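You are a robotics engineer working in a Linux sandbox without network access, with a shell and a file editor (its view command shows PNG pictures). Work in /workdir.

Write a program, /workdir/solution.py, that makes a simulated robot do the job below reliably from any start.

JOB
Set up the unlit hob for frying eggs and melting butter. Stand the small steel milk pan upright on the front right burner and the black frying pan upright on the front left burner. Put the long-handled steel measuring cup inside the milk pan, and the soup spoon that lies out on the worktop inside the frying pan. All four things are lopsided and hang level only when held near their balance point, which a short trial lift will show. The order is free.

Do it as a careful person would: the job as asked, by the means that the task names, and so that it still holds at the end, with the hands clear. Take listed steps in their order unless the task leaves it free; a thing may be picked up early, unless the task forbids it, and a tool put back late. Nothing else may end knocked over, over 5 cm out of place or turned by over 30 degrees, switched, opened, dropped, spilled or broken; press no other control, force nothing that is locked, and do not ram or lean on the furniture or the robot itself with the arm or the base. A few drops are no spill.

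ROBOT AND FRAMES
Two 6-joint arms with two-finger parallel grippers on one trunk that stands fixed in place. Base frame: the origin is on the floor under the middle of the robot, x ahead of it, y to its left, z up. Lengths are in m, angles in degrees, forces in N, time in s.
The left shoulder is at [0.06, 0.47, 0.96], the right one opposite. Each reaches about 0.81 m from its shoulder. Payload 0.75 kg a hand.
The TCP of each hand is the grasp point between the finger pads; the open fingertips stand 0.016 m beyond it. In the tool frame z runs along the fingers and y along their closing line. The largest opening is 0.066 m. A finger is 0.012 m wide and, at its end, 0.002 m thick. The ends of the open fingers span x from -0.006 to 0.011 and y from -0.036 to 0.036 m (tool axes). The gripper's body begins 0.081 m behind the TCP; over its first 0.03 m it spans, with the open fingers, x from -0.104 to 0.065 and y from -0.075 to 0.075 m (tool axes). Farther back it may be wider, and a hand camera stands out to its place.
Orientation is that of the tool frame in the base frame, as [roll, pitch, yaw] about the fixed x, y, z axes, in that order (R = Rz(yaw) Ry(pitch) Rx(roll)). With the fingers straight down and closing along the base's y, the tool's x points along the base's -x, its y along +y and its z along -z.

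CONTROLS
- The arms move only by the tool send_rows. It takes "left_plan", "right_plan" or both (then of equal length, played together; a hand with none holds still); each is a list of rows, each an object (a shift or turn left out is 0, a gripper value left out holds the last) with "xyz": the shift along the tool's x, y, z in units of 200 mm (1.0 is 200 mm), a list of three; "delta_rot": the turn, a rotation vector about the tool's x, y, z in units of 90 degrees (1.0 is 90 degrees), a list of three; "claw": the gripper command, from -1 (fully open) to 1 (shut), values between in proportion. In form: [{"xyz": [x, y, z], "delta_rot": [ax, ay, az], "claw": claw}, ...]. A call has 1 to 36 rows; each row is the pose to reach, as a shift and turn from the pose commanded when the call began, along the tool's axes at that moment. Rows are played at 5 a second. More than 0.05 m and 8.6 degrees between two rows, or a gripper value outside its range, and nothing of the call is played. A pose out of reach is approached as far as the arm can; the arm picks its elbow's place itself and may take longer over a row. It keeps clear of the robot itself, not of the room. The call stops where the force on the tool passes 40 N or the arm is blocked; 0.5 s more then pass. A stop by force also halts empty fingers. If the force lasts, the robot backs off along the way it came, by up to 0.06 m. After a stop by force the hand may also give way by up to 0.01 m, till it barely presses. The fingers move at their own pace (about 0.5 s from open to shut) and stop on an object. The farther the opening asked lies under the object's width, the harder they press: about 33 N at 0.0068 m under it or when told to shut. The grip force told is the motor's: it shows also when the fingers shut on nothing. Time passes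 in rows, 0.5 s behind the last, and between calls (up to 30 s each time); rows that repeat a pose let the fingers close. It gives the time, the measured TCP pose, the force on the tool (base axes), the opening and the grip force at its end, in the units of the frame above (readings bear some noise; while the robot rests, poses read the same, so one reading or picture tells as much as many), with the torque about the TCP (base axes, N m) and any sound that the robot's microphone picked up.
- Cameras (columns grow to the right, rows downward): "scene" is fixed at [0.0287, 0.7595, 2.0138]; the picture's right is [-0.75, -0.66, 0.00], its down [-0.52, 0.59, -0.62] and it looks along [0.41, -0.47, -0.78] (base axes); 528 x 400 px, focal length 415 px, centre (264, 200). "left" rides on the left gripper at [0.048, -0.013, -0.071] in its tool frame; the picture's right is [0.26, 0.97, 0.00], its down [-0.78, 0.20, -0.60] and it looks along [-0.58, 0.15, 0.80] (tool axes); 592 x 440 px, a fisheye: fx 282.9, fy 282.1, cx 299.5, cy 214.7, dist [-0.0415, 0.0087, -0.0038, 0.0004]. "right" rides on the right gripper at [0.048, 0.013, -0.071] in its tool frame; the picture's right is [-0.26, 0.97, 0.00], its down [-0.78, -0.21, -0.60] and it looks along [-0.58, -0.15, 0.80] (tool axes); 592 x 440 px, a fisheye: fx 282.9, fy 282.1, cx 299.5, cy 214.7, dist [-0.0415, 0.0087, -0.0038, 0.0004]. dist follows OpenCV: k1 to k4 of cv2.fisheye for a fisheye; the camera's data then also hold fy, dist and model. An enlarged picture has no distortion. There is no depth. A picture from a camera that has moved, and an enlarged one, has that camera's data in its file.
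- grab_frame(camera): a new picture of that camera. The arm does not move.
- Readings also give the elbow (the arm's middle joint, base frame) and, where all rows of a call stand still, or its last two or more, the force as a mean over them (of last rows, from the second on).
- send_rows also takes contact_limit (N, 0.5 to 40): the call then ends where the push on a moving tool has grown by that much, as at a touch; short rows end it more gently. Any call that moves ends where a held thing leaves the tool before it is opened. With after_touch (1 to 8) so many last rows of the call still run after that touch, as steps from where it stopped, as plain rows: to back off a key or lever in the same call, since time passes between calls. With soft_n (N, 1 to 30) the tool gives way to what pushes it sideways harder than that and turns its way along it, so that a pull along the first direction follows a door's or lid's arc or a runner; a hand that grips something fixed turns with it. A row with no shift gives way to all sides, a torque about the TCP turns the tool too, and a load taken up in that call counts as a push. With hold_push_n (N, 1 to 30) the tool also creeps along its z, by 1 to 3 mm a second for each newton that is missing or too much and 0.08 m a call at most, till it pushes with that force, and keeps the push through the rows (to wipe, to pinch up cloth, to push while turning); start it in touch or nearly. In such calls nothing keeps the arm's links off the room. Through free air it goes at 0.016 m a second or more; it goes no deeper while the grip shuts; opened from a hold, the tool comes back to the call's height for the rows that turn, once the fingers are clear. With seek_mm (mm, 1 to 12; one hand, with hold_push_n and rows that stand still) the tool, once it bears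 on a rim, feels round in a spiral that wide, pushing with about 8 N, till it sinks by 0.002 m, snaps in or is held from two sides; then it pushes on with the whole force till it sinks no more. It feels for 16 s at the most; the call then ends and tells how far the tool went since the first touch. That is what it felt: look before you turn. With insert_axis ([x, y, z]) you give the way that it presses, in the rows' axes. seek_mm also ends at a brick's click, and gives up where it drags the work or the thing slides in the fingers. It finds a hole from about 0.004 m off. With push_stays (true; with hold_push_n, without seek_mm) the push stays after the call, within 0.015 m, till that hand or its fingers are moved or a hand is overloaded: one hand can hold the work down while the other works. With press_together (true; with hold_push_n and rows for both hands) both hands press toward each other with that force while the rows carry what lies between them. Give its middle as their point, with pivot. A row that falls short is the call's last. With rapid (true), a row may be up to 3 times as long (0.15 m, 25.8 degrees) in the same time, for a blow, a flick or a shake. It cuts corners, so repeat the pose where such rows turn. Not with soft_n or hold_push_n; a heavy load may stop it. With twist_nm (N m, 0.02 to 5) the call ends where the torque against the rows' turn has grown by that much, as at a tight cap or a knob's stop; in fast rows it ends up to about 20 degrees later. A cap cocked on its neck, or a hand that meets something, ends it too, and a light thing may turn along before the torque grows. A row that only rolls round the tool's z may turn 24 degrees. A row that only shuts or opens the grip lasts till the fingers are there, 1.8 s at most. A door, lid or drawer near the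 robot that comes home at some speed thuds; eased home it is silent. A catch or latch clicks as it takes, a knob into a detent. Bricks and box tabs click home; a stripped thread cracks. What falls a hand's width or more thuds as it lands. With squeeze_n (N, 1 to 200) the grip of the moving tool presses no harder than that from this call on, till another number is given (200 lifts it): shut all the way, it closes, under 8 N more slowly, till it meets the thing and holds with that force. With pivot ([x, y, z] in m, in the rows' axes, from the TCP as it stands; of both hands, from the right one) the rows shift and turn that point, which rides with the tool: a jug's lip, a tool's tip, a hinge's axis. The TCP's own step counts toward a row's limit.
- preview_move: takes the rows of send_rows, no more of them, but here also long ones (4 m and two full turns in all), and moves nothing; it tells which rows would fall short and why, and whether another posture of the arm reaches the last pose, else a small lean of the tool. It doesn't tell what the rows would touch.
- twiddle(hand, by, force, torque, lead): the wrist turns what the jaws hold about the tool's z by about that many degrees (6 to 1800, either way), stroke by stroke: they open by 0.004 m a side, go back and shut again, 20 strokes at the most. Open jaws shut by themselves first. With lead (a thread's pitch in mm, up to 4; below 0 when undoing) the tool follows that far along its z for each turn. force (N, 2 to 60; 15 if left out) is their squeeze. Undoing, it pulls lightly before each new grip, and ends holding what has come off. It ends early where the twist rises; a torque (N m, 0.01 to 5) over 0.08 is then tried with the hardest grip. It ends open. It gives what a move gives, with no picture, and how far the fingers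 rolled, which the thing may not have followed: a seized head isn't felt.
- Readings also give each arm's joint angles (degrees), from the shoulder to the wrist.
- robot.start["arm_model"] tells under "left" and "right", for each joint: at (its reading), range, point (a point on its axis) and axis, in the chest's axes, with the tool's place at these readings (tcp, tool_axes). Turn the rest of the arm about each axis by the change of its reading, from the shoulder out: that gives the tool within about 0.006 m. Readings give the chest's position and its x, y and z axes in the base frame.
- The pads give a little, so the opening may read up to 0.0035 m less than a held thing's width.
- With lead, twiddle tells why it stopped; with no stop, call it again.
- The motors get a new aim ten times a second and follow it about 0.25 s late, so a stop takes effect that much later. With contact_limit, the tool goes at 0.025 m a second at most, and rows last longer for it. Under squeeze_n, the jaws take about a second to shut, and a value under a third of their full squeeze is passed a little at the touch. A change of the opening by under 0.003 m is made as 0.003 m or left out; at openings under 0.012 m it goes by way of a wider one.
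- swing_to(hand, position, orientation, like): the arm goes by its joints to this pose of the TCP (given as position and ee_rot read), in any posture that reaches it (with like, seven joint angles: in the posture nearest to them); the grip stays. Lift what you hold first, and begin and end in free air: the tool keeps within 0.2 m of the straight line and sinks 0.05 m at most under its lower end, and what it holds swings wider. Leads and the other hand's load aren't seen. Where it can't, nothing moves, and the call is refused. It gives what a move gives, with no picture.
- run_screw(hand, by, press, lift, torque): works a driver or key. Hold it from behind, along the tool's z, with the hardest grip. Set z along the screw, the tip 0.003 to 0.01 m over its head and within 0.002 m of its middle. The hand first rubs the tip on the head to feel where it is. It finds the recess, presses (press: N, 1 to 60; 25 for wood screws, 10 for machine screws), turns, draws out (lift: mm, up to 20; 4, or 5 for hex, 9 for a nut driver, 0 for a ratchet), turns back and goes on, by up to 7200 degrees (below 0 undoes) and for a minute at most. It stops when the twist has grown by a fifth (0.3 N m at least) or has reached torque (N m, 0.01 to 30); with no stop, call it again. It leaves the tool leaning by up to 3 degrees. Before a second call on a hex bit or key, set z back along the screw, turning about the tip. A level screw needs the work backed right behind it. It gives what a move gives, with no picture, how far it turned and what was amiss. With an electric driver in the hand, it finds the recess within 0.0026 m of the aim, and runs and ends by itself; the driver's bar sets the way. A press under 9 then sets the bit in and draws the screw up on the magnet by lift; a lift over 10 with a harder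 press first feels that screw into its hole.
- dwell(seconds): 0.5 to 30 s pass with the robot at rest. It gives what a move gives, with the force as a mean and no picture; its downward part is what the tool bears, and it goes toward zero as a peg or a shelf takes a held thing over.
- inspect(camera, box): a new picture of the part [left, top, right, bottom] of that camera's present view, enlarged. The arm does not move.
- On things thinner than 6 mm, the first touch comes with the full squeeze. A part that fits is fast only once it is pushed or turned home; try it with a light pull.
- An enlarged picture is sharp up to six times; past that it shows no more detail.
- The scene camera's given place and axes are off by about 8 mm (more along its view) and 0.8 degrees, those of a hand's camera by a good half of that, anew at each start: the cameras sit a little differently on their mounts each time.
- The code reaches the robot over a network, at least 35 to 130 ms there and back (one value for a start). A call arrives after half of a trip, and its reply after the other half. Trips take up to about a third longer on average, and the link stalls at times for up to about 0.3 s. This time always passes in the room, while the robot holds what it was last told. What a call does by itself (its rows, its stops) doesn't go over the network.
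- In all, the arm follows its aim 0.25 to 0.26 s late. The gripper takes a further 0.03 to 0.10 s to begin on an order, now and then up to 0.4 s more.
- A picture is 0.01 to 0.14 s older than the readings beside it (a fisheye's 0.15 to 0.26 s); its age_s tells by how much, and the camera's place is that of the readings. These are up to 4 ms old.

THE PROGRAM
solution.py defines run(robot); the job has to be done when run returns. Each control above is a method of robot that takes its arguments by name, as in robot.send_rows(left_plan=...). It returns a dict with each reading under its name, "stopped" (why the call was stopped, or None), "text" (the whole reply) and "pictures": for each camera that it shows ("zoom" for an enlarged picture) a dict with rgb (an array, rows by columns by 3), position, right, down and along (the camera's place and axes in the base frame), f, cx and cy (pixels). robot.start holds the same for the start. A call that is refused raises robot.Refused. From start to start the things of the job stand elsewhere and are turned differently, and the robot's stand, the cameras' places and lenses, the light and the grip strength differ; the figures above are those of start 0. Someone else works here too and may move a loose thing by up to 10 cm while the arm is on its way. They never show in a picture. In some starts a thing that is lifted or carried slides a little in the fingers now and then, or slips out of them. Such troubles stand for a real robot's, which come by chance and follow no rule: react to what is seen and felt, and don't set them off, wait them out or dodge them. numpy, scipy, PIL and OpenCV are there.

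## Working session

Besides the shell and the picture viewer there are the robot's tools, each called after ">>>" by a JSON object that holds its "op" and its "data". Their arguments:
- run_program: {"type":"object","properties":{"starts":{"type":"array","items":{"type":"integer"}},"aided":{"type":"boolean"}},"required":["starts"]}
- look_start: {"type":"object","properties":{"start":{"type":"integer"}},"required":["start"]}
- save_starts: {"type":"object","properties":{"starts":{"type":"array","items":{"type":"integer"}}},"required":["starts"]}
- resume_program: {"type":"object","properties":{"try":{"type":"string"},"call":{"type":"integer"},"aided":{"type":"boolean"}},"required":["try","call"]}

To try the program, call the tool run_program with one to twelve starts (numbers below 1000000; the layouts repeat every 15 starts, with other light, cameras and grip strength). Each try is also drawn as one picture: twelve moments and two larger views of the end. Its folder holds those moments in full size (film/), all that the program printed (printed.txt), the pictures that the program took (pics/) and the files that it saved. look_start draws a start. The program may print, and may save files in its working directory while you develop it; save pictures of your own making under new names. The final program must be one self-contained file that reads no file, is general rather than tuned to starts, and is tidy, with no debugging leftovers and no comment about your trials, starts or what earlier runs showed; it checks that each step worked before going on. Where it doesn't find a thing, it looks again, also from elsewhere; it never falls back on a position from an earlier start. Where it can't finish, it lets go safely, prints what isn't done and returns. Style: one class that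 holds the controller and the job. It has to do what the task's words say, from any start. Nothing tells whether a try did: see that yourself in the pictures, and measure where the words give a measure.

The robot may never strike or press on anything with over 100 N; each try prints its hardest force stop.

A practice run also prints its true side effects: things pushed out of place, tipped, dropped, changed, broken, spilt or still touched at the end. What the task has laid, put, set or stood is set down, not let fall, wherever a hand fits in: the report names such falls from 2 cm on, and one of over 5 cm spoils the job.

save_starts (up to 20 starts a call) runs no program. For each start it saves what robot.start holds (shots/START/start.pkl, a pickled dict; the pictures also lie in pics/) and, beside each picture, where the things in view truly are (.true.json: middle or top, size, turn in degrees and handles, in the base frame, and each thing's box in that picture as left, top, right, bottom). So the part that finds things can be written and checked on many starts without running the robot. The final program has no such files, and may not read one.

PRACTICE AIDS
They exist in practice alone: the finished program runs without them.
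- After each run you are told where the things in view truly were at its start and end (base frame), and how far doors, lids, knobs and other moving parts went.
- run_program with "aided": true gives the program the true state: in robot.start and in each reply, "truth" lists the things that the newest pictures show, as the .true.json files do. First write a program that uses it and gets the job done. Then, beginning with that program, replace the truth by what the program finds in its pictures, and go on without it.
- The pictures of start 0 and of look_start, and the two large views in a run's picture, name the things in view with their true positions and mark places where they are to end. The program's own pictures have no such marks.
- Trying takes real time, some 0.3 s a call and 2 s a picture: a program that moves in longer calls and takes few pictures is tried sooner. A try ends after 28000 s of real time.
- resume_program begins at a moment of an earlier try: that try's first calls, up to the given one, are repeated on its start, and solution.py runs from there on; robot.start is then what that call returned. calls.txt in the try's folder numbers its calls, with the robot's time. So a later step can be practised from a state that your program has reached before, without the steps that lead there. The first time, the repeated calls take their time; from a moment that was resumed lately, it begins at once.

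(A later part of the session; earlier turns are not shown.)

```bash
cd /workdir && cat src/a_plan.py src/b_core.py
```

```text
# ---------------------------------------------------------------- reach, room and grasps

# What a hand or its load must keep off, in the hob's frame: x range, y range, top.
BLOCKS = np.array([
    (-0.175, 0.335, -0.345, 0.345, 0.009),      # the plate
    (-0.160, -0.110, -0.160, 0.160, 0.032),     # the knobs
    (-0.110, 0.335, -0.332, 0.332, 0.047),      # the pan supports
    (0.180, 0.400, 0.300, 1.300, 0.250),        # the back of the worktop, where tall things stand
    (0.120, 0.400, -1.300, -0.360, 0.250),
    (0.055, 0.400, -1.300, -0.620, 0.300),
    (0.335, 0.400, -1.300, 1.300, 1.000)])      # the wall
HAND = {"frying pan": "left", "soup spoon": "left", "milk pan": "right", "measuring cup": "right"}
HOLDER = {"soup spoon": "frying pan", "measuring cup": "milk pan"}
BALANCE = {"frying pan": 0.045, "milk pan": 0.035, "measuring cup": 0.025, "soup spoon": 0.045}
FOUND, TRACKED = 0.42, 0.25
STAND_OFF = 0.065         # from a grasp, where the hand stops to look


def hop_height(name):
    """How high over its goal a thing arrives: clear of the support, or of its pan's rim."""
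    return 0.02 + (SHAPES[HOLDER[name]]["rim"][1] - 0.005 if name in HOLDER else 0)


def backed(pose, distance):
    return pose @ make_pose(-distance * UP)


def ramp(value, low, high):
    return np.maximum((value - low) / (high - low), 0)


def angle_between(a, b):
    return np.degrees(np.arccos(np.clip((a * b).sum(axis=-1), -1, 1)))


def arm_axes(hand, poses):
    """For poses of the hand: the wrist from the shoulder, and the axes of the joints up to it."""
    pointing = poses[..., :3, 2]
    wrist = poses[..., :3, 3] - HAND_LENGTH * pointing - SHOULDER[hand]
    outward, across = unit(wrist), unit(np.cross(UP, wrist))
    bend = np.arccos(np.minimum(np.linalg.norm(wrist, axis=-1, keepdims=True) / (2 * ARM_LINK), 1))
    forearm = np.cos(bend) * outward - np.sin(bend) * np.cross(outward, across)
    return wrist, across, forearm, unit(np.cross(forearm, pointing))


def arm_strain(hand, poses):
    """How near each pose of the hand is to the arm's limits: 0 at ease, 1 at a limit."""
    wrist, across, forearm, hinge = arm_axes(hand, poses)
    pitch = angle_between(forearm, poses[..., :3, 2])
    return np.max([ramp(np.linalg.norm(wrist, axis=-1), 0.53, 0.595),
                   ramp(np.linalg.norm(wrist[..., :2], axis=-1), 0.22, 0.12),
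                   ramp(pitch, 105, 122), ramp(pitch, 40, 15),
                   ramp(angle_between(hinge, across), 50, 110),
                   ramp(angle_between(hinge, poses[..., :3, 1]), 120, 165)], axis=0)


def error_model(hand, pose, camera=None):
    """The 6 x 15 matrix that turns an arm's errors into the error of its TCP, or of its camera."""
    wrist, across, forearm, hinge = arm_axes(hand, pose)
    point = (pose if camera is None else camera)[:3, 3] - SHOULDER[hand]
    joints = ((0, UP), (0, across), (wrist - ARM_LINK * forearm, across),
              (wrist, forearm), (wrist, hinge), (wrist, pose[:3, 2]))
    columns = np.array([np.r_[np.cross(axis, point - spot), axis] for spot, axis in joints]).T
    mount = np.kron(np.eye(2), pose[:3, :3]) * (camera is not None)
    return np.hstack([columns, mount, np.eye(6)[:, :3]])


def hand_points(opening):
    """Points on the fingers, the gripper's body and its camera, in the tool frame."""
    sections = finger_sections(opening)[:, :5]
    fingers = [(sections[:, :-1] + share * np.diff(sections, axis=1)).reshape(-1, 3)
               for share in (0, 0.25, 0.5, 0.75)]
    body = [(x, y, z) for x in np.linspace(-0.104, 0.065, 10) for y in np.linspace(-0.075, 0.075, 9)
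            for z in (-0.081, -0.111) if z > -0.1 or abs(y) > 0.07 or not -0.1 < x < 0.06]
    camera = [(x, y, z) for x, z in ((0.065, -0.058), (0.05, -0.069)) for y in np.linspace(-0.035, 0.035, 6)]
    return np.vstack(fingers + [body, camera])


def thing_points(shape):
    """Points on the rim, the foot and the underside of the handle, in the thing's frame."""
    x, z, _, thickness = np.array(shape["handle"]).T
    along = np.linspace(x[0], x[-1] + 0.01, 12)
    foot = shape["floor"][0] if shape["floor"] else 0.005
    return np.vstack([circle(*shape["rim"], 36), circle(foot, 0, 36),
                      np.c_[along, np.zeros(12), np.interp(along, x, z - thickness)]])


def line_distance(points, corners):
    """From points in a plane to a chain of straight lines."""
    distances = []
    for start, end in zip(corners, corners[1:]):
        line = np.subtract(end, start)
        share = np.clip((points - start) @ line / (line @ line), 0, 1)
        distances.append(np.linalg.norm(points - start - share[..., None] * line, axis=-1))
    return np.min(distances, axis=0)


def thing_distance(shape, pose, points):
    x, y, z = np.moveaxis(apply(np.linalg.inv(pose), points), -1, 0)
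    foot = shape["floor"][0] if shape["floor"] else 0.005
    bowl = line_distance(np.stack([np.hypot(x, y), z], -1), [(0, 0), (foot, 0), shape["rim"]])
    handle = np.array(shape["handle"])
    spine = np.vstack([(shape["rim"][0], handle[0, 1]), handle[:, :2], handle[-1, :2] + (0.005, 0)])
    width, thickness = handle[:, 2:].max(axis=0)
    aside = np.maximum(np.abs(y) - width + thickness, 0)
    return np.minimum(bowl, np.hypot(line_distance(np.stack([x, z], -1), spine), aside) - thickness)


def block_distance(hob, points):
    x, y, z = np.moveaxis(apply(np.linalg.inv(hob), points)[..., None], -2, 0)
    x0, x1, y0, y1, top = BLOCKS.T
    outside = [np.maximum(x0 - x, x - x1), np.maximum(y0 - y, y - y1), z - top]
    return np.linalg.norm(np.maximum(outside, 0), axis=0).min(axis=-1)


def glide(start, end, spin, count):
    """Poses along a straight line that turn by `spin` about the vertical on the way."""
    rest = gap(start, nudge(end, np.r_[0, 0, 0, -spin * UP]))
    shares = np.linspace(0, 1, count)[:, None]
    poses = np.tile(np.eye(4), (count, 1, 1))
    poses[:, :3, 3] = start[:3, 3] + shares * rest[:3]
    poses[:, :3, :3] = turn(shares * spin * UP) @ turn(shares * rest[3:]) @ start[:3, :3]
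    return poses


def spins_between(start, end):
    """The two ways round from one pose to another, as angles about the vertical."""
    (xx, xy), (yx, yy) = (end[:3, :3] @ start[:3, :3].T)[:2, :2]
    spin = np.arctan2(yx - xy, xx + yy)
    return spin, spin - np.copysign(2 * np.pi, spin)


def make_grasp(contact, axes, depth, width, opening, cost):
    """A grasp in the thing's frame whose fingertips reach `depth` beyond the point of contact."""
    return SimpleNamespace(pose=make_pose(contact + (depth - FINGERTIP) * axes[:, 2], axes),
                           contact=contact, width=width, opening=opening, cost=cost)


def wall_grasps(radius, height, slope, depth, azimuths, leans):
    """Pinches of a bowl's wall at these angles from the handle, leaning along the wall."""
    grasps, slope = [], np.radians(slope)
    for outward in map(heading, np.radians(azimuths)):
        down = -np.sin(slope) * outward - np.cos(slope) * UP
        for closing in np.outer((-1, 1), np.cos(slope) * outward - np.sin(slope) * UP):
            for lean in leans:
                axes = np.c_[np.cross(closing, down), closing, down] @ turn([0, -np.radians(lean), 0])
                grasps.append(make_grasp(radius * outward + height * UP + (depth - 0.012) * down, axes,
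                                         0.012, 0.003, 0.028, abs(lean) / 100))
    return grasps


def handle_grasps(x, height, width, leans):
    """Pinches of a handle's edges, with the camera facing the bowl or the handle's end."""
    return [make_grasp(np.array([x, 0, height]), hand_pose(UP, yaw, lean)[:3, :3],
                       0.014 - abs(lean) / 7000, width, 0.038, abs(lean) / 100 + (yaw == 0) * 0.2)
            for yaw in (180, 0) for lean in leans]


GRASPS = {
    "frying pan": wall_grasps(0.1227, 0.043, 33, 0.032, (-60, -45, -35, 35, 45, 60), (0,)),
    "milk pan": wall_grasps(0.067, 0.0713, 0, 0.040, (-150, -135, -50, 45, 60, 75, 90, 110, 130, 150, 180),
                            (0, 15, 25, 35)),
    "measuring cup": handle_grasps(0.057, 0.0513, 0.0176, (-15, 0, 15, 25, 35))
    + handle_grasps(0.105, 0.0515, 0.020, (-15, 0, 15, 25, 35))
    + wall_grasps(0.039, 0.052, 3, 0.022, (-90, -70, -50, 50, 70, 90), (0, 15, 25, 35)),
    "soup spoon": handle_grasps(0.050, 0.017, 0.006, (0, 15, 25, 35)),
}


class HobJob:
    """The controller of both arms and the job that they do."""

    def __init__(self, robot):
        self.robot = robot
        self.reading = robot.start
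        self.outlines = {name: thing_outline(shape) for name, shape in SHAPES.items()}
        self.things = {}                # the last seen pose of each thing
        self.hob = None
        self.scene_error = np.zeros(6)
        self.speckle_map = None
        self.aim = {hand: self.read_pose(hand) for hand in SIDE}
        # Per arm: six joint offsets, the camera's error on its mount, the shift of its foot.
        self.arm_error = {hand: np.zeros(15) for hand in SIDE}
        self.fixes = {hand: [] for hand in SIDE}
        self.idle_lead = {hand: np.zeros(6) for hand in SIDE}    # the middle of each joint's friction

    # ------------------------------------------------------------ the scene camera

    def scene_view(self, box):
        view = make_view(self.robot.inspect(camera="scene", box=box)["pictures"]["zoom"])
        view.pose = nudge(view.pose, self.scene_error)
        self.hide_arms(view)
        return view

    def hide_arms(self, view):
        cube = np.array(np.meshgrid(*[(-1, 1)] * 3)).reshape(3, -1).T
        for hand in SIDE:
            pose, elbow = self.true_pose(hand), self.reading[hand + "_elbow"]
            wrist = backed(pose, HAND_LENGTH)[:3, 3]
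            for ends in ((SHOULDER[hand], elbow), (elbow, wrist), (wrist, backed(pose, 0.1)[:3, 3])):
                hide(view, np.vstack([end + 0.035 * cube for end in ends]))
            hide(view, apply(pose, cube * (0.08, 0.04, 0.015) - (0.02, 0, 0.095)))
            for finger in apply(pose, finger_sections(self.opening(hand))):
                hide(view, finger.reshape(-1, 3))

    def scene_close_up(self, points):
        """An enlarged scene picture around these points, or nothing if they are out of view."""
        whole = make_view(self.robot.start["pictures"]["scene"])
        pixels = project(whole, points, nudge(whole.pose, self.scene_error))
        frame = np.array(whole.grey.shape[::-1])
        middle = (pixels.min(axis=0) + pixels.max(axis=0)) / 2
        if (middle < 0).any() or (middle > frame).any():
            return []
        half = frame * np.clip((np.ptp(pixels, axis=0) / frame).max() * 1.15, 0.2, 1.0) / 2
        middle = np.clip(middle, half, frame - half)
        return [self.scene_view([int(v) for v in np.r_[middle - half, middle + half]])]

    def scene_mosaic(self, zoom=3):
        """The whole scene picture, enlarged tile by tile and evened out in brightness."""
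        mosaic = make_view(self.robot.grab_frame(camera="scene")["pictures"]["scene"])
        rows, columns = mosaic.grey.shape
        coarse = cv2.resize(mosaic.grey, None, fx=zoom, fy=zoom, interpolation=cv2.INTER_LINEAR)
        mosaic.pose = nudge(mosaic.pose, self.scene_error)
        mosaic.focal, mosaic.centre = mosaic.focal * zoom, (mosaic.centre + 0.5) * zoom - 0.5
        mosaic.grey, mosaic.clear = coarse.copy(), np.ones_like(coarse)
        for top in np.linspace(0, rows - rows / zoom, zoom).round().astype(int).tolist():
            for left in np.linspace(0, columns - columns / zoom, zoom).round().astype(int).tolist():
                tile = self.scene_view([left, top, left + columns // zoom, top + rows // zoom])
                scale = mosaic.focal / tile.focal
                warp = np.c_[np.diag(scale), mosaic.centre - scale * tile.centre - (zoom * left, zoom * top)]
                place = np.s_[zoom * top:zoom * top + rows, zoom * left:zoom * left + columns]
                fine = cv2.warpAffine(tile.grey, warp, coarse[place].shape[::-1],
                                      borderMode=cv2.BORDER_REPLICATE)
                mosaic.grey[place] = fine + blur(coarse[place] - fine, 8)
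        return mosaic

    def find_hob(self, view):
        """Fits the hob to the scene view and corrects that camera by it; tells if that worked."""
        outline = hob_outline()
        bars = outline.points[outline.width > 0]
        step, corner, size, half = 0.004, np.array([0.1, -0.8]), (280, 400), 105
        grey, _ = plan_view(view, corner, size, step, GRATE - 0.008)
        ridges = np.clip(blur(grey, 3.0) - blur(grey, 1.0), -0.15, 0.15)
        best = (-np.inf,)
        for yaw in np.radians(np.arange(-10, 10.1, 1.0)):
            for scale in (0.95, 0.975, 1.0, 1.025, 1.05):
                cells = scale * apply(level_pose(0, 0, 0, yaw), bars)[:, :2] / step
                template = np.zeros((2 * half + 1, 2 * half + 1), np.float32)
                template[tuple((cells.round().astype(int) + half).T)] = 1
                _, score, _, (j, i) = cv2.minMaxLoc(cv2.matchTemplate(ridges, template, cv2.TM_CCORR))
                if score > best[0]:
                    best = score, yaw, corner + step * (np.array([i, j]) + half), step * cells
        _, yaw, origin, places = best
        slack = np.r_[[0.008] * 3, [np.radians(0.8)] * 3, 0.1, 0.1, np.radians(2)]

        def unpack(trial):
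            values = trial * slack
            return nudge(view.pose, values[:6]), level_pose(*(origin + values[6:8]), WORKTOP, values[8])

        pixels = project(view, np.c_[origin + places, WORKTOP + bars[:, 2]])

        def coarse_misfit(trial):
            camera, hob = unpack(trial)
            return np.r_[0.3 * (project(view, apply(hob, bars), camera) - pixels).ravel(), trial]

        trial = least_squares(coarse_misfit, np.r_[np.zeros(8), yaw / slack[8]]).x
        for reach in (5, 3, 2, 2):
            camera, hob = unpack(trial)
            pixels, normals, _ = silhouette(view, outline, hob, camera)
            edges, strength = nearest_edges(view, pixels, normals, reach)

            def misfit(values):
                camera, hob = unpack(values)
                errors = ((silhouette(view, outline, hob, camera)[0] - edges) * normals).sum(axis=1)
                return np.r_[2 * soften(errors * (strength > 0.1), reach / 4), values]

            trial = least_squares(misfit, trial).x
        camera, hob = unpack(trial)
        given, view.pose = view.pose, camera
        if edge_support(view, outline, hob)[0].mean() < 0.35:
            view.pose = given
            return False
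        self.scene_error, self.hob = gap(given, camera), hob
        return True

    def map_worktop(self, view):
        """Keeps the worktop's speckle, without the hob and the things that stand on it."""
        view = SimpleNamespace(**{**vars(view), "clear": view.clear.copy()})
        front, back, half = HOB_PLATE
        hide(view, apply(self.hob, [(x, y, z) for x in (front, back) for y in (-half, half)
                                    for z in (0, GRATE - WORKTOP)]))
        for name, pose in self.things.items():
            radius, height = SHAPES[name]["rim"]
            hide(view, apply(pose, np.r_[circle(radius, 0), circle(radius, height)]))
        self.speckle_map = speckle(view, MAP_CORNER, MAP_SIZE)
        front_row = int((self.hob[0, 3] + COUNTER_FRONT - MAP_CORNER[0]) / MAP_STEP)
        self.speckle_map[:max(front_row, 0)] = 0

    # ------------------------------------------------------------ where the hands truly are

    def read_pose(self, hand):
        rotation = Rotation.from_euler("xyz", self.reading[hand + "_ee_rot"], degrees=True)
        return make_pose(self.reading[hand + "_position"], rotation.as_matrix())

    def opening(self, hand):
        return self.reading[hand + "_grip_width"]

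    def true_pose(self, hand):
        pose = self.read_pose(hand)
        return nudge(pose, error_model(hand, pose) @ self.arm_error[hand])

    def as_read(self, hand, pose):
        """What the arm reads when its hand truly has this pose."""
        read = pose
        for _ in range(2):
            read = nudge(pose, -error_model(hand, read) @ self.arm_error[hand])
        return read

    def lag(self, hand):
        """How far the aim leads the hand; the soft joints turn it into force."""
        return gap(self.read_pose(hand), self.aim[hand])

    def locate_camera(self, view):
        """The pose of a hand's camera from the worktop's speckle, or None if too little is seen."""
        prior, half, cells = view.pose, 14, 380
        slack, trial = np.r_[[0.02] * 3, [0.06] * 3], np.zeros(6)
        padded = np.pad(self.speckle_map, cells)
        for reach in (36, 6, 3):
            view.pose = nudge(prior, trial * slack)
            height = view.pose[2, 3] - WORKTOP
            below = view.pose[:2, 3] + 0.3 * height * view.pose[:2, 2]
            first = ((below - MAP_CORNER) / MAP_STEP).astype(int) - cells // 2
            first = np.clip(first, 50 - cells, np.array(MAP_SIZE) - 50)
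            corner = MAP_CORNER + first * MAP_STEP
            pattern = speckle(view, corner, (cells, cells))
            seen, mapped = [], []
            for i in range(half, cells - half, half):
                for j in range(half, cells - half, half):
                    spot = corner + MAP_STEP * np.array([i, j])
                    patch = pattern[i - half:i + half + 1, j - half:j + half + 1]
                    if (patch == 0).mean() > 0.3 or np.linalg.norm(spot - view.pose[:2, 3]) > 2.5 * height:
                        continue
                    row, column = first + (i, j) + cells - half - reach
                    span = 2 * (half + reach) + 1
                    shift = best_shift(padded[row:row + span, column:column + span], patch)
                    if shift is not None:
                        seen.append(np.r_[spot, WORKTOP])
                        mapped.append(np.r_[spot + MAP_STEP * shift, WORKTOP])
            seen, mapped, view.pose, guess = np.array(seen), np.array(mapped), prior, view.pose
            if len(seen) < 12:
                return None
            _, agree = cv2.estimateAffine2D(1000 * seen[:, :2], 1000 * mapped[:, :2],
                                            ransacReprojThreshold=4, maxIters=5000)
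            agree = agree.ravel() > 0
            pixels, mapped = project(view, seen[agree], guess), mapped[agree]

            def errors(values):
                return (project(view, mapped, nudge(prior, values * slack)) - pixels).ravel()

            trial = least_squares(lambda values: np.r_[2 * soften(errors(values), 0.7), values], trial).x
        good = np.linalg.norm(errors(trial).reshape(-1, 2), axis=1) < 1.0
        return nudge(prior, trial * slack) if good.sum() >= 40 and good.mean() > 0.7 else None

    def hand_view(self, hand, calibrate=False):
        """A new picture of a hand's camera at its true pose, with the fingers masked."""
        view = make_view(self.robot.grab_frame(camera=hand)["pictures"][hand])
        given, model = view.pose, error_model(hand, self.read_pose(hand), view.pose)
        view.pose = nudge(given, model @ self.arm_error[hand])
        rows, columns = np.indices(view.grey.shape)
        view.clear[np.hypot(columns - view.centre[0], rows - view.centre[1]) > 0.98 * view.focal[0]] = 0
        for finger in apply(self.true_pose(hand), finger_sections(self.opening(hand))):
            for k in range(len(FINGER) - 1):
                hide(view, finger[k:k + 2].reshape(-1, 3))
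        view.clear = cv2.erode(view.clear, np.ones((9, 9)))
        located = self.locate_camera(view) if calibrate else None
        if located is not None:
            self.fixes[hand].append((model, gap(given, located)))
            self.fit_arm(hand)
            view.pose = nudge(given, model @ self.arm_error[hand])
        return view

    def fit_arm(self, hand):
        slack = np.r_[[np.radians(2.0)] * 6, [0.005] * 3, [np.radians(0.5)] * 3, 0.01, 0.01, 0.002]
        noise = np.r_[[0.0007] * 3, [np.radians(0.15)] * 3]

        def misfit(trial):
            errors = [(model @ (trial * slack) - error) / noise for model, error in self.fixes[hand]]
            return np.r_[soften(np.concatenate(errors), 4.0), trial]

        rows = np.vstack([model * slack / noise[:, None] for model, _ in self.fixes[hand]] + [np.eye(15)])
        wanted = np.concatenate([error / noise for _, error in self.fixes[hand]] + [np.zeros(15)])
        start = np.linalg.lstsq(rows, wanted, rcond=None)[0]
        self.arm_error[hand] = least_squares(misfit, start).x * slack

    # ------------------------------------------------------------ moving

    def swing(self, hand, pose):
        """A free move by the joints, for an empty hand high over the worktop."""
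        angles = Rotation.from_matrix(pose[:3, :3]).as_euler("xyz", degrees=True)
        self.reading = self.robot.swing_to(hand=hand, position=pose[:3, 3].tolist(),
                                           orientation=angles.tolist(), like=[0, 0, 0, 90, 0, 90, 0])
        self.aim[hand] = self.read_pose(hand) if self.reading["stopped"] else pose

    def play(self, hand, poses, **options):
        """Plays poses to aim at as rows; returns why the arm was stopped, or None."""
        for first in range(0, len(poses), 36):
            batch, back = poses[first:first + 36], np.linalg.inv(self.aim[hand])
            rows = [{"xyz": (step[:3] / 0.2).tolist(), "delta_rot": (step[3:] / (np.pi / 2)).tolist()}
                    for step in (gap(np.eye(4), back @ pose) for pose in batch)]
            self.reading = self.robot.send_rows(**{hand + "_plan": rows}, **options)
            if self.reading["stopped"]:
                self.aim[hand] = self.read_pose(hand)
                return self.reading["stopped"]
            self.aim[hand] = batch[-1]
        return None

    def trace(self, hand, aims, speed):
        """Leads the aim through these poses, easing in and out; `speed` is the mean, in m/s."""
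        aims = [self.aim[hand], *aims]
        steps = np.array([gap(a, b) for a, b in zip(aims, aims[1:])])
        lengths = np.maximum(np.linalg.norm(steps[:, :3], axis=1), 0.3 * np.linalg.norm(steps[:, 3:], axis=1))
        marks = np.r_[0, np.cumsum(lengths + 1e-9)]
        count = int(5 * marks[-1] / speed) + 1
        places = np.interp(marks[-1] * (1 - np.cos(np.pi * np.arange(1, count + 1) / count)) / 2,
                           marks, np.arange(len(marks)))
        legs = np.minimum(places.astype(int), len(steps) - 1)
        return self.play(hand, [nudge(aims[leg], steps[leg] * (place - leg)) for leg, place in zip(legs, places)])

    def follow(self, hand, poses, speed):
        """Takes the true hand along a way, aiming high enough for it not to sag under it."""
        lag = self.lag(hand)
        lag[:3] = max(lag[2], 0.012) * UP
        return self.trace(hand, [nudge(self.as_read(hand, pose), lag) for pose in poses], speed)

    def correct(self, hand, error):
        """Moves the hand by a small step; a joint that turns back is first led through its friction."""
        joints = error_model(hand, self.read_pose(hand))[:, :6]
        lead, wanted = np.linalg.lstsq(joints, np.c_[self.lag(hand), error], rcond=1e-3)[0].T
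        self.idle_lead[hand] = np.clip(self.idle_lead[hand], lead - FRICTION, lead + FRICTION)
        extra = (self.idle_lead[hand] + FRICTION * np.sign(wanted) - lead) * (np.abs(wanted) > np.radians(0.2))
        ready = nudge(self.aim[hand], joints @ extra)
        return self.trace(hand, [ready, nudge(ready, error)], 0.06)

    def move(self, hand, target, tolerance=0.003):
        """Takes the true hand a short way to a pose, and corrects what the soft joints leave."""
        for attempt in range(6):
            error = gap(self.true_pose(hand), target)
            if max(np.linalg.norm(error[:3]), 0.1 * np.linalg.norm(error[3:])) < tolerance:
                break
            if self.correct(hand, 0.9 * error):
                return self.reading["stopped"]
        return None

    def grip(self, hand, opening, rows=2):
        claw = 1 - 2 * opening / FULL_OPENING
        self.reading = self.robot.send_rows(**{hand + "_plan": [{"claw": claw}] * rows})

    def park(self, hand):
        self.swing(hand, hand_pose((0.08, SIDE[hand] * 0.20, 1.14), -90 * SIDE[hand]))
```

```bash
cd /workdir && cat src/c_plan.py src/d_job.py src/trace.py src/dev_tools.py
```

```text
    # ------------------------------------------------------------ planning

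    def clearance(self, points, ignore=None):
        """For each set of points, how far it keeps from the hob, the bystanders and the things."""
        distances = [thing_distance(SHAPES[name], pose, points)
                     for name, pose in self.things.items() if name != ignore]
        return np.min(distances + [block_distance(self.hob, points)], axis=0).min(axis=-1)

    def burner(self, hand):
        return self.hob @ make_pose((0, SIDE[hand] * BURNER_SPAN, GRATE - WORKTOP))

    def goals(self, name, grasp):
        """The poses in which a thing may end, each with a cost."""
        hand = HAND[name]
        if name not in HOLDER:
            # With the handle over a bar of the support, a lopsided pan stands firmest.
            return [(self.burner(hand) @ level_pose(0, 0, 0, np.radians(yaw * SIDE[hand])), cost)
                    for yaw, cost in ((90, 0.0), (180, 0.1), (0, 0.3), (-90, 0.3))]
        floor = self.things[HOLDER[name]] @ make_pose(SHAPES[HOLDER[name]]["floor"][1] * UP)
        if name == "soup spoon":
            inside, yaws = make_pose((-0.0645, 0, 0)), range(0, 360, 15)
        else:
            # The cup's handle comes to rest on the pan's rim, which tips the cup a little.
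            aside = -0.012 * unit(grasp.contact[:2])[1]
            inside, yaws = make_pose((-0.004, aside, 0.0056), turn([0, -np.radians(9), 0])), range(45, 316, 15)
        return [(floor @ level_pose(0, 0, 0, np.radians(yaw)) @ inside, 0.0) for yaw in yaws]

    def route(self, start, end, spin, points, margin, ignore=None):
        """A low way from start to end: the straight line, raised where points would come too near."""
        step = gap(start, end)
        line = glide(start, end, spin, int(max(np.linalg.norm(step[:2]) / 0.02, abs(spin) / 0.1)) + 3)
        swept = np.array([apply(pose, points) for pose in line])
        lifts = np.zeros(len(line))
        for lift in np.arange(0, 0.16, 0.01):
            lifts[self.clearance(swept + lift * UP, ignore) < margin] = lift + 0.01
        heights = maximum_filter1d(line[:, 2, 3] + lifts, 3)
        heights = np.minimum(np.maximum.accumulate(heights), np.maximum.accumulate(heights[::-1])[::-1])
        line[:, 2, 3] = heights
        return line

    def grasp_room(self, name, pose, grasp):
        """How far the open hand keeps from everything on the last stretch to this grasp."""
        points = np.array([apply(pose @ grasp.pose, hand_points(grasp.opening) - back * UP)
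                           for back in (0, 0.02, 0.04, 0.06)])
        points[..., 2] = np.maximum(points[..., 2], pose[2, 3] + 0.02)    # what it stands on is no obstacle
        return min(self.clearance(points, name).min(), thing_distance(SHAPES[name], pose, points).min() + 0.005)

    def plan(self, name, grasps):
        """The best of these grasps, with a goal that it can reach and the turn on the way there."""
        hand, start, options = HAND[name], self.things[name], []
        hop = hop_height(name)
        for grasp in grasps:
            room = self.grasp_room(name, start, grasp)
            at_start = arm_strain(hand, np.array([start @ grasp.pose, backed(start @ grasp.pose, STAND_OFF)])).max()
            if room < 0.003 or at_start > 1:
                continue
            lever = np.linalg.norm(grasp.contact[:2] - (BALANCE[name], 0))
            for goal, cost in self.goals(name, grasp):
                for spin in spins_between(start, goal):
                    way = glide(raised(start, 0.05), raised(goal, hop), spin, 12)
                    strain = max(arm_strain(hand, np.concatenate([way, [goal]]) @ grasp.pose).max(), at_start)
                    if strain <= 1:
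                        options.append((cost + grasp.cost + 6 * lever + 1.5 * strain ** 2 + 0.15 * abs(spin)
                                        + ramp(room, 0.014, 0.003), grasp, goal, spin, strain, room))
        best = (np.inf, None)
        for cost, grasp, goal, spin, strain, room0 in sorted(options, key=lambda option: option[0]):
            if cost >= best[0]:
                break
            room = self.grasp_room(name, goal, grasp)
            cost += ramp(room, 0.014, 0.003)
            if room < 0.003 or cost >= best[0]:
                continue
            points = np.r_[thing_points(SHAPES[name]), apply(grasp.pose, hand_points(grasp.width))]
            way = self.route(raised(start, 0.02), raised(goal, hop), spin, points, 0.012, name)
            height = way[:, 2, 3].max() - goal[2, 3]
            if height < hop + 0.05 and arm_strain(hand, way @ grasp.pose).max() <= 1.1:
                cost += 5 * max(height - hop, 0)
                if cost < best[0]:
                    best = cost, SimpleNamespace(grasp=grasp, goal=goal, spin=spin, info=(cost, strain, room0, room, height))
        return best[1]

    # ------------------------------------------------------------ looking for things

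    def middle(self, name):
        """The middle of a thing with its handle, where it was last seen."""
        shape = SHAPES[name]
        return apply(self.things[name], ((shape["handle"][-1][0] - shape["rim"][0]) / 2, 0, 0))

    def close_up(self, name, pose, margin=0.02):
        points = apply(pose, thing_points(SHAPES[name]))
        return self.scene_close_up(np.vstack([points + shift for shift in circle(margin, 0, 4)]))

    def survey(self, hand):
        """Pictures of the hand's side of the worktop, from postures that also calibrate its arm."""
        side, front, views = SIDE[hand], self.hob[0, 3] + COUNTER_FRONT, []
        self.rise(hand)
        for x, y, z, yaw, lean in ((0.0, 0.42, 1.14, 0, 0), (0.0, 0.70, 1.14, 0, 0), (0.11, 0.72, 1.11, -80, 0),
                                   (0.16, 0.60, 1.10, 0, 30), (0.14, 0.45, 1.12, 80, 15)):
            self.swing(hand, hand_pose((front + x, side * y, z), side * yaw, lean))
            views.append(self.hand_view(hand, calibrate=True))
        return views

    def look_around(self, hand, spot):
        """Two pictures of a spot from different sides."""
        away = spot - SHOULDER[hand]
        distance, views = np.hypot(*away[:2]), []
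        for aside in (-0.5, 0.5):
            facing = np.arctan2(away[1], away[0]) + aside
            position = spot - np.clip(distance - 0.25, 0.03, 0.12) * heading(facing)
            position[2] = 1.11
            self.travel(hand, hand_pose(position, np.degrees(facing), np.interp(distance, (0.5, 0.62), (0, 20))))
            views.append(self.hand_view(hand, calibrate=True))
        return views

    def search(self, name, views, low, high):
        """Looks for a thing between two corners and keeps its pose; tells if it is there."""
        fits = [search_outline(views, SHAPES[name], self.outlines[name], low, high, level)
                for level in (WORKTOP, GRATE)]
        score, pose = max(fits, key=lambda fit: fit[0])
        if score >= FOUND:
            self.things[name] = pose
        return score >= FOUND

    def search_side(self, name, views):
        x, y = self.hob[:2, 3]
        near, far = sorted((y, SIDE[HAND[name]] * 1.05))
        return self.search(name, views, np.array([x + COUNTER_FRONT, near]), np.array([x + 0.25, far]))

    def look_for(self, name):
        """Finds a thing again: near its last place, or else anywhere on its side."""
        hand = HAND[name]
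        self.grip(hand, FULL_OPENING)
        if name in self.things:
            spot = self.things[name][:2, 3]
            views = self.look_around(hand, self.middle(name)) + self.close_up(name, self.things[name], 0.12)
            if self.search(name, views, spot - 0.15, spot + 0.15):
                return True
        self.things.pop(name, None)
        views = self.survey(hand)
        self.park(hand)
        return self.search_side(name, views + [self.scene_mosaic()])

    def track(self, name, views, guess, slack):
        """Refits a thing close to a guess of its pose; tells if it is there."""
        pose = fit_outline(views, self.outlines[name], guess, slack, (10, 6, 3, 2))
        there = visible_score(views, self.outlines[name], pose) >= TRACKED
        if there:
            self.things[name] = pose
        return there

    def glance(self, name):
        """A thing from close by, where edges count as a match over more pixels, and from the scene."""
        view = self.hand_view(HAND[name])
        view.edges = [blur(part, 2.0) for part in edge_field(view.grey, 1.5)]
        return [view] + self.close_up(name, self.things[name])

    # ------------------------------------------------------------ handling

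    def travel(self, hand, target):
        """Takes the empty hand to a pose, over whatever is in the way."""
        if self.true_pose(hand)[0, 3] < 0.15:
            self.swing(hand, hand_pose((0.30, SIDE[hand] * 0.42, 1.14)))
        start = self.true_pose(hand)
        spin = min(spins_between(start, target), key=lambda spin: 0.01 * abs(spin)
                   + arm_strain(hand, glide(start, target, spin, 40)).max())
        way = self.route(start, target, spin, hand_points(self.opening(hand)), 0.025)
        return self.follow(hand, [*way, target], 0.14)

    def rise(self, hand):
        """Takes the empty hand up and toward its shoulder, from where it can swing freely."""
        pose = self.true_pose(hand)
        if pose[2, 3] < 1.11 or pose[0, 3] > 0.45:
            away = pose[:3, 3] - SHOULDER[hand]
            facing = np.arctan2(away[1], away[0])
            self.travel(hand, hand_pose(SHOULDER[hand] + 0.32 * heading(facing) + 0.18 * UP, np.degrees(facing)))

    def reach(self, name, grasp):
        """Brings the open fingers round a thing; tells if it was still there to be gripped."""
        hand, planned = HAND[name], self.things[name]
        self.grip(hand, grasp.opening)
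        if self.travel(hand, backed(planned @ grasp.pose, STAND_OFF)):
            return False
        for distances in ((STAND_OFF,), (0.04, 0.012)):
            if any(self.move(hand, backed(self.things[name] @ grasp.pose, distance)) for distance in distances):
                return False
            if not self.track(name, self.glance(name), planned, RELATIVE):
                return False
        return not self.move(hand, self.things[name] @ grasp.pose, 0.002)

    def holds(self, hand, grasp):
        return max(0.0004, grasp.width - 0.0045) < self.opening(hand) < grasp.width + 0.005

    def refit_held(self, name, held):
        """The pose of a thing in the tool frame, measured anew; None if it isn't seen there."""
        pose = self.true_pose(HAND[name])
        self.things[name] = pose @ held
        views = self.glance(name)
        return held

    def lift(self, name, grasp):
        """Grips and makes a short trial lift; gives the thing's pose in the hand, or None."""
        hand = HAND[name]
        held = np.linalg.inv(self.true_pose(hand)) @ self.things[name]
        self.grip(hand, 0, rows=4)
        if not self.holds(hand, grasp):
            return None
        height = self.true_pose(hand)[2, 3] + 0.02
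        for _ in range(4):
            missing = height - self.true_pose(hand)[2, 3]
            if missing > 0.004 and (self.correct(hand, np.r_[missing * UP, 0, 0, 0]) or not self.holds(hand, grasp)):
                return None
        return self.refit_held(name, held)

    def carry(self, name, plan, held):
        """Carries a thing low and level to above its goal; gives its pose in the hand there."""
        hand, grip = HAND[name], np.linalg.inv(held)
        x, y, z = self.things[name][:3, 3]
        start, end = level_pose(x, y, z + 0.005, yaw_of(self.things[name])), raised(plan.goal, hop_height(name))
        spin = min(spins_between(start, end), key=lambda spin: abs(spin - plan.spin))
        points = np.r_[thing_points(SHAPES[name]), apply(grip, hand_points(plan.grasp.width))]
        way = self.route(start, end, spin, points, 0.012, name)
        if self.follow(hand, np.concatenate([[start], way, [end]]) @ grip, 0.09) or not self.holds(hand, plan.grasp):
            return None
        return self.refit_held(name, held)

    def set_down(self, name, goal, held):
        """Lowers a thing till it stands; tells if it stayed in the fingers on the way."""
        hand = HAND[name]
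        target = goal @ np.linalg.inv(held)
        if self.move(hand, raised(target, hop_height(name)), 0.004):
            return False
        bottom = raised(target, -0.001 if name in HOLDER else -0.006)
        for _ in range(16):
            error = gap(self.true_pose(hand), bottom)
            if error[2] > -0.0015 or self.lag(hand)[2] < -0.003:
                break
            error[2] = max(error[2], min(0.5 * error[2], -0.005), -0.015)
            if self.correct(hand, error * (0.6, 0.6, 1, 0.5, 0.5, 0.5)):
                return False
        return True

    def let_go(self, hand, opening):
        """Opens the fingers and draws them back along themselves."""
        self.grip(hand, opening, rows=3)
        pose = self.true_pose(hand)
        self.follow(hand, [pose, backed(pose, STAND_OFF)], 0.06)

    def in_place(self, name):
        pose = self.things[name]
        if name not in HOLDER:
            offset = pose[:3, 3] - self.burner(HAND[name])[:3, 3]
            return np.linalg.norm(offset) < 0.02 and tilt_of(pose) < 6
        holder = HOLDER[name]
        bowl = self.middle(name) if name == "soup spoon" else pose[:3, 3]
        x, y, z = apply(np.linalg.inv(self.things[holder]), bowl)
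        return np.hypot(x, y) < 0.45 * SHAPES[holder]["floor"][0] and z < 0.025 and tilt_of(pose) < 25

    def try_to_place(self, name):
        """One go at taking a thing to its goal; tells if it is seen there afterwards."""
        hand = HAND[name]
        plan = self.plan(name, GRASPS[name])
        if plan is None:
            return False
        held = self.lift(name, plan.grasp) if self.reach(name, plan.grasp) else None
        if held is not None:
            held = self.carry(name, plan, held)
        standing = held is not None and self.set_down(name, plan.goal, held)
        if standing:
            self.things[name] = plan.goal
        self.let_go(hand, plan.grasp.opening)
        return standing and self.track(name, self.glance(name), plan.goal, LEANING if name in HOLDER else RESTING) and self.in_place(name)

    def place(self, name):
        for _ in range(4):
            if name in self.things and (self.in_place(name) or self.try_to_place(name)):
                return True
            self.look_for(name)
        return False

    def run(self):
        for hand in SIDE:
            self.park(hand)
        scene = self.scene_mosaic()
        if not self.find_hob(scene):
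            print("Nothing is done: the hob wasn't found.")
            return
        self.map_worktop(scene)
        for hand in SIDE:
            names = [name for name in HAND if HAND[name] == hand]
            views = self.survey(hand) + [scene]
            for name in names:
                self.search_side(name, views)
            for name in names:
                if not self.place(name):
                    print("Not done:", name)
                    break
            self.rise(hand)
            self.park(hand)

import traceback
class Traced(HobJob):
    depth = 0
    def W(s):
        b = s.robot.truth.get('front left burner')
        if b is None or s.hob is None: return None
        return s.hob @ np.linalg.inv(make_pose([b['top'][0], b['top'][1] - 0.225, WORKTOP]))
    def err(s, name):
        t = s.robot.truth.get(name); W = s.W()
        if t is None or W is None or name not in s.things: return ''
        p = s.things[name]; c = apply(p, np.r_[-np.array(OFF[name][:2]) * (-1 if name == 'soup spoon' else 1), HALF[name]])
        dy = np.degrees(wrap(yaw_of(np.linalg.inv(W) @ p) - np.radians(t['yaw'] + (180 if name == 'soup spoon' else 0))))
        return 'err %s yaw %.1f tilt %.1f/%s truth %s' % (np.round(1000 * (c - apply(W, t['centre'])), 1).tolist(), dy, tilt_of(p), t['tilt'], t['centre'] + [t['yaw']] + t['foot_top_z'])
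    def state(s, hand):
        r = s.reading
        return '#%d t %.0f at %s lag %s F %s open %.4f' % (len(s.robot.log) - 1, r['t'], np.round(s.true_pose(hand)[:3, 3], 4).tolist(), mm(s.lag(hand)), r[hand + '_contact_force'], s.opening(hand))
    def play(s, hand, poses, **k):
        r = HobJob.play(s, hand, poses, **k); say('      play', len(poses), s.state(hand), r or ''); 
        if r: print('STOP', s.reading['t'], r)
        return r
    def let_go(s, hand, opening):
        s.robot.inspect(camera='scene', box=[0, 0, 528, 400])
        for n, t in s.robot.truth.items():
            if HAND.get(n) == hand: say('  before opening', n, t['centre'], t['yaw'], 'tilt', t['tilt'], s.state(hand))
        HobJob.let_go(s, hand, opening)
    def grip(s, hand, opening, rows=2):
        HobJob.grip(s, hand, opening, rows); say('      grip', opening, s.state(hand))
    def plan(s, name, grasps):
        p = HobJob.plan(s, name, PICK(name, grasps))
        if p is None: say('PLAN', name, None); print('no plan', name); return p
        c = p.grasp.contact
        say('PLAN', name, 'r %.3f az %4.0f tilt %2.0f' % (np.hypot(*c[:2]), np.degrees(np.arctan2(c[1], c[0])), 180 - tilt_of(p.grasp.pose)), 'yaw %4.0f>%4.0f' % (np.degrees(yaw_of(s.things[name])), np.degrees(yaw_of(p.goal))), 'cost %.2f strain %.2f room %.3f %.3f h %.2f' % p.info)
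        return p
    def fit_arm(s, hand):
        m, e = s.fixes[hand][-1]; before = e - m @ s.arm_error[hand]; HobJob.fit_arm(s, hand)
        say('    fix', len(s.fixes[hand]), mm(before), 'mount', mm(s.arm_error[hand][6:12]))
    def keep(s, kind, name, views, prior, extra=None):
        small = [SimpleNamespace(**{**vars(v), 'grey': v.grey.astype(np.float16), 'clear': v.clear > 0.5, 'edges': None}) for v in views]
        FITS.append(dict(kind=kind, name=name, views=small, prior=prior, n=len(s.robot.log) - 1, truth=s.robot.truth.get(name), W=s.W(), hand=s.true_pose(HAND[name]), things=dict(s.things), hob=s.hob, extra=extra))
    def glance(s, name):
        v = HobJob.glance(s, name); s.keep('held' if s.reading[HAND[name] + '_gripper_force'] > 5 else 'track', name, v, s.things[name]); return v
FITS = []
SCORES = []
def _wrap_score(f):
    def g(*a):
        v = f(*a); SCORES.append(round(v, 2)); return v
    return g
visible_score = _wrap_score(visible_score)
_so = search_outline
def search_outline(*a):
    r = _so(*a); SCORES.append(round(r[0], 2)); return r
def _wrap(n):
    def f(s, name, *a):
        if n in ('reach', 'lift', 'carry', 'set_down', 'look_for', 'try_to_place'): say(' >', n, name)
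        SCORES.clear(); t0 = time.process_time()
        r = getattr(HobJob, n)(s, name, *a)
        ok = r is not None and r is not False and not (isinstance(r, np.bool_) and not r)
        say('  <', n, name, 'ok' if ok else 'FAIL', list(SCORES), '#%d' % (len(s.robot.log) - 1), s.err(name), 'cpu %.1f' % (time.process_time() - t0))
        if not ok: print('fail', n, name, list(SCORES), 't', s.reading['t'])
        SCORES.clear()
        return r
    setattr(Traced, n, f)
for n in ('search', 'track', 'refit_held', 'reach', 'lift', 'carry', 'set_down', 'look_for', 'try_to_place'): _wrap(n)
HALF = {'frying pan': 0.038, 'milk pan': 0.049, 'measuring cup': 0.026, 'soup spoon': 0.009}
def PICK(name, grasps): return grasps
def run(robot):
    rec = Recorder(robot)
    try: Traced(rec).run()
    except Exception: print(traceback.format_exc()[-900:]); say(traceback.format_exc())
    finally: dump(rec); pickle.dump(FITS, open('fits.pkl', 'wb'))


# ======== development only ========
import pickle, time
class Recorder:
    def __init__(s, robot):
        s.r = robot; s.start = robot.start; s.Refused = robot.Refused; s.log = [('start', {}, robot.start)]; s.truth = {}
        s.note(robot.start)
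    def note(s, r):
        for t in r.get('truth', []) or []: s.truth[t['name']] = t
    def __getattr__(s, n):
        def f(**k):
            r = getattr(s.r, n)(**k); s.log.append((n, k, r)); s.note(r); return r
        return f
LOG = []
def say(*a):
    LOG.append(' '.join(str(np.round(x, 4).tolist()) if isinstance(x, (np.ndarray, float, np.floating)) else str(x) for x in a))
def dump(rec):
    pickle.dump(rec.log, open('log.pkl', 'wb')); open('say.txt', 'w').write('\n'.join(LOG) + '\n')
OFF = {'frying pan': (-0.0775, 0, 0), 'milk pan': (-0.075, 0.0035, 0), 'measuring cup': (-0.0425, 0, 0), 'soup spoon': (0.0645, 0, 0)}
def truth_pose(t):
    p = level_pose(*t['centre'][:2], t['foot_top_z'][0], np.radians(t['yaw'])) @ make_pose(OFF[t['name']])
    return p @ level_pose(0, 0, 0, np.pi) if t['name'] == 'soup spoon' else p
def mm(step): return '[' + ' '.join('%.1f' % v for v in step[:3] * 1000) + ' | ' + ' '.join('%.1f' % v for v in np.degrees(step[3:])) + ']'
```

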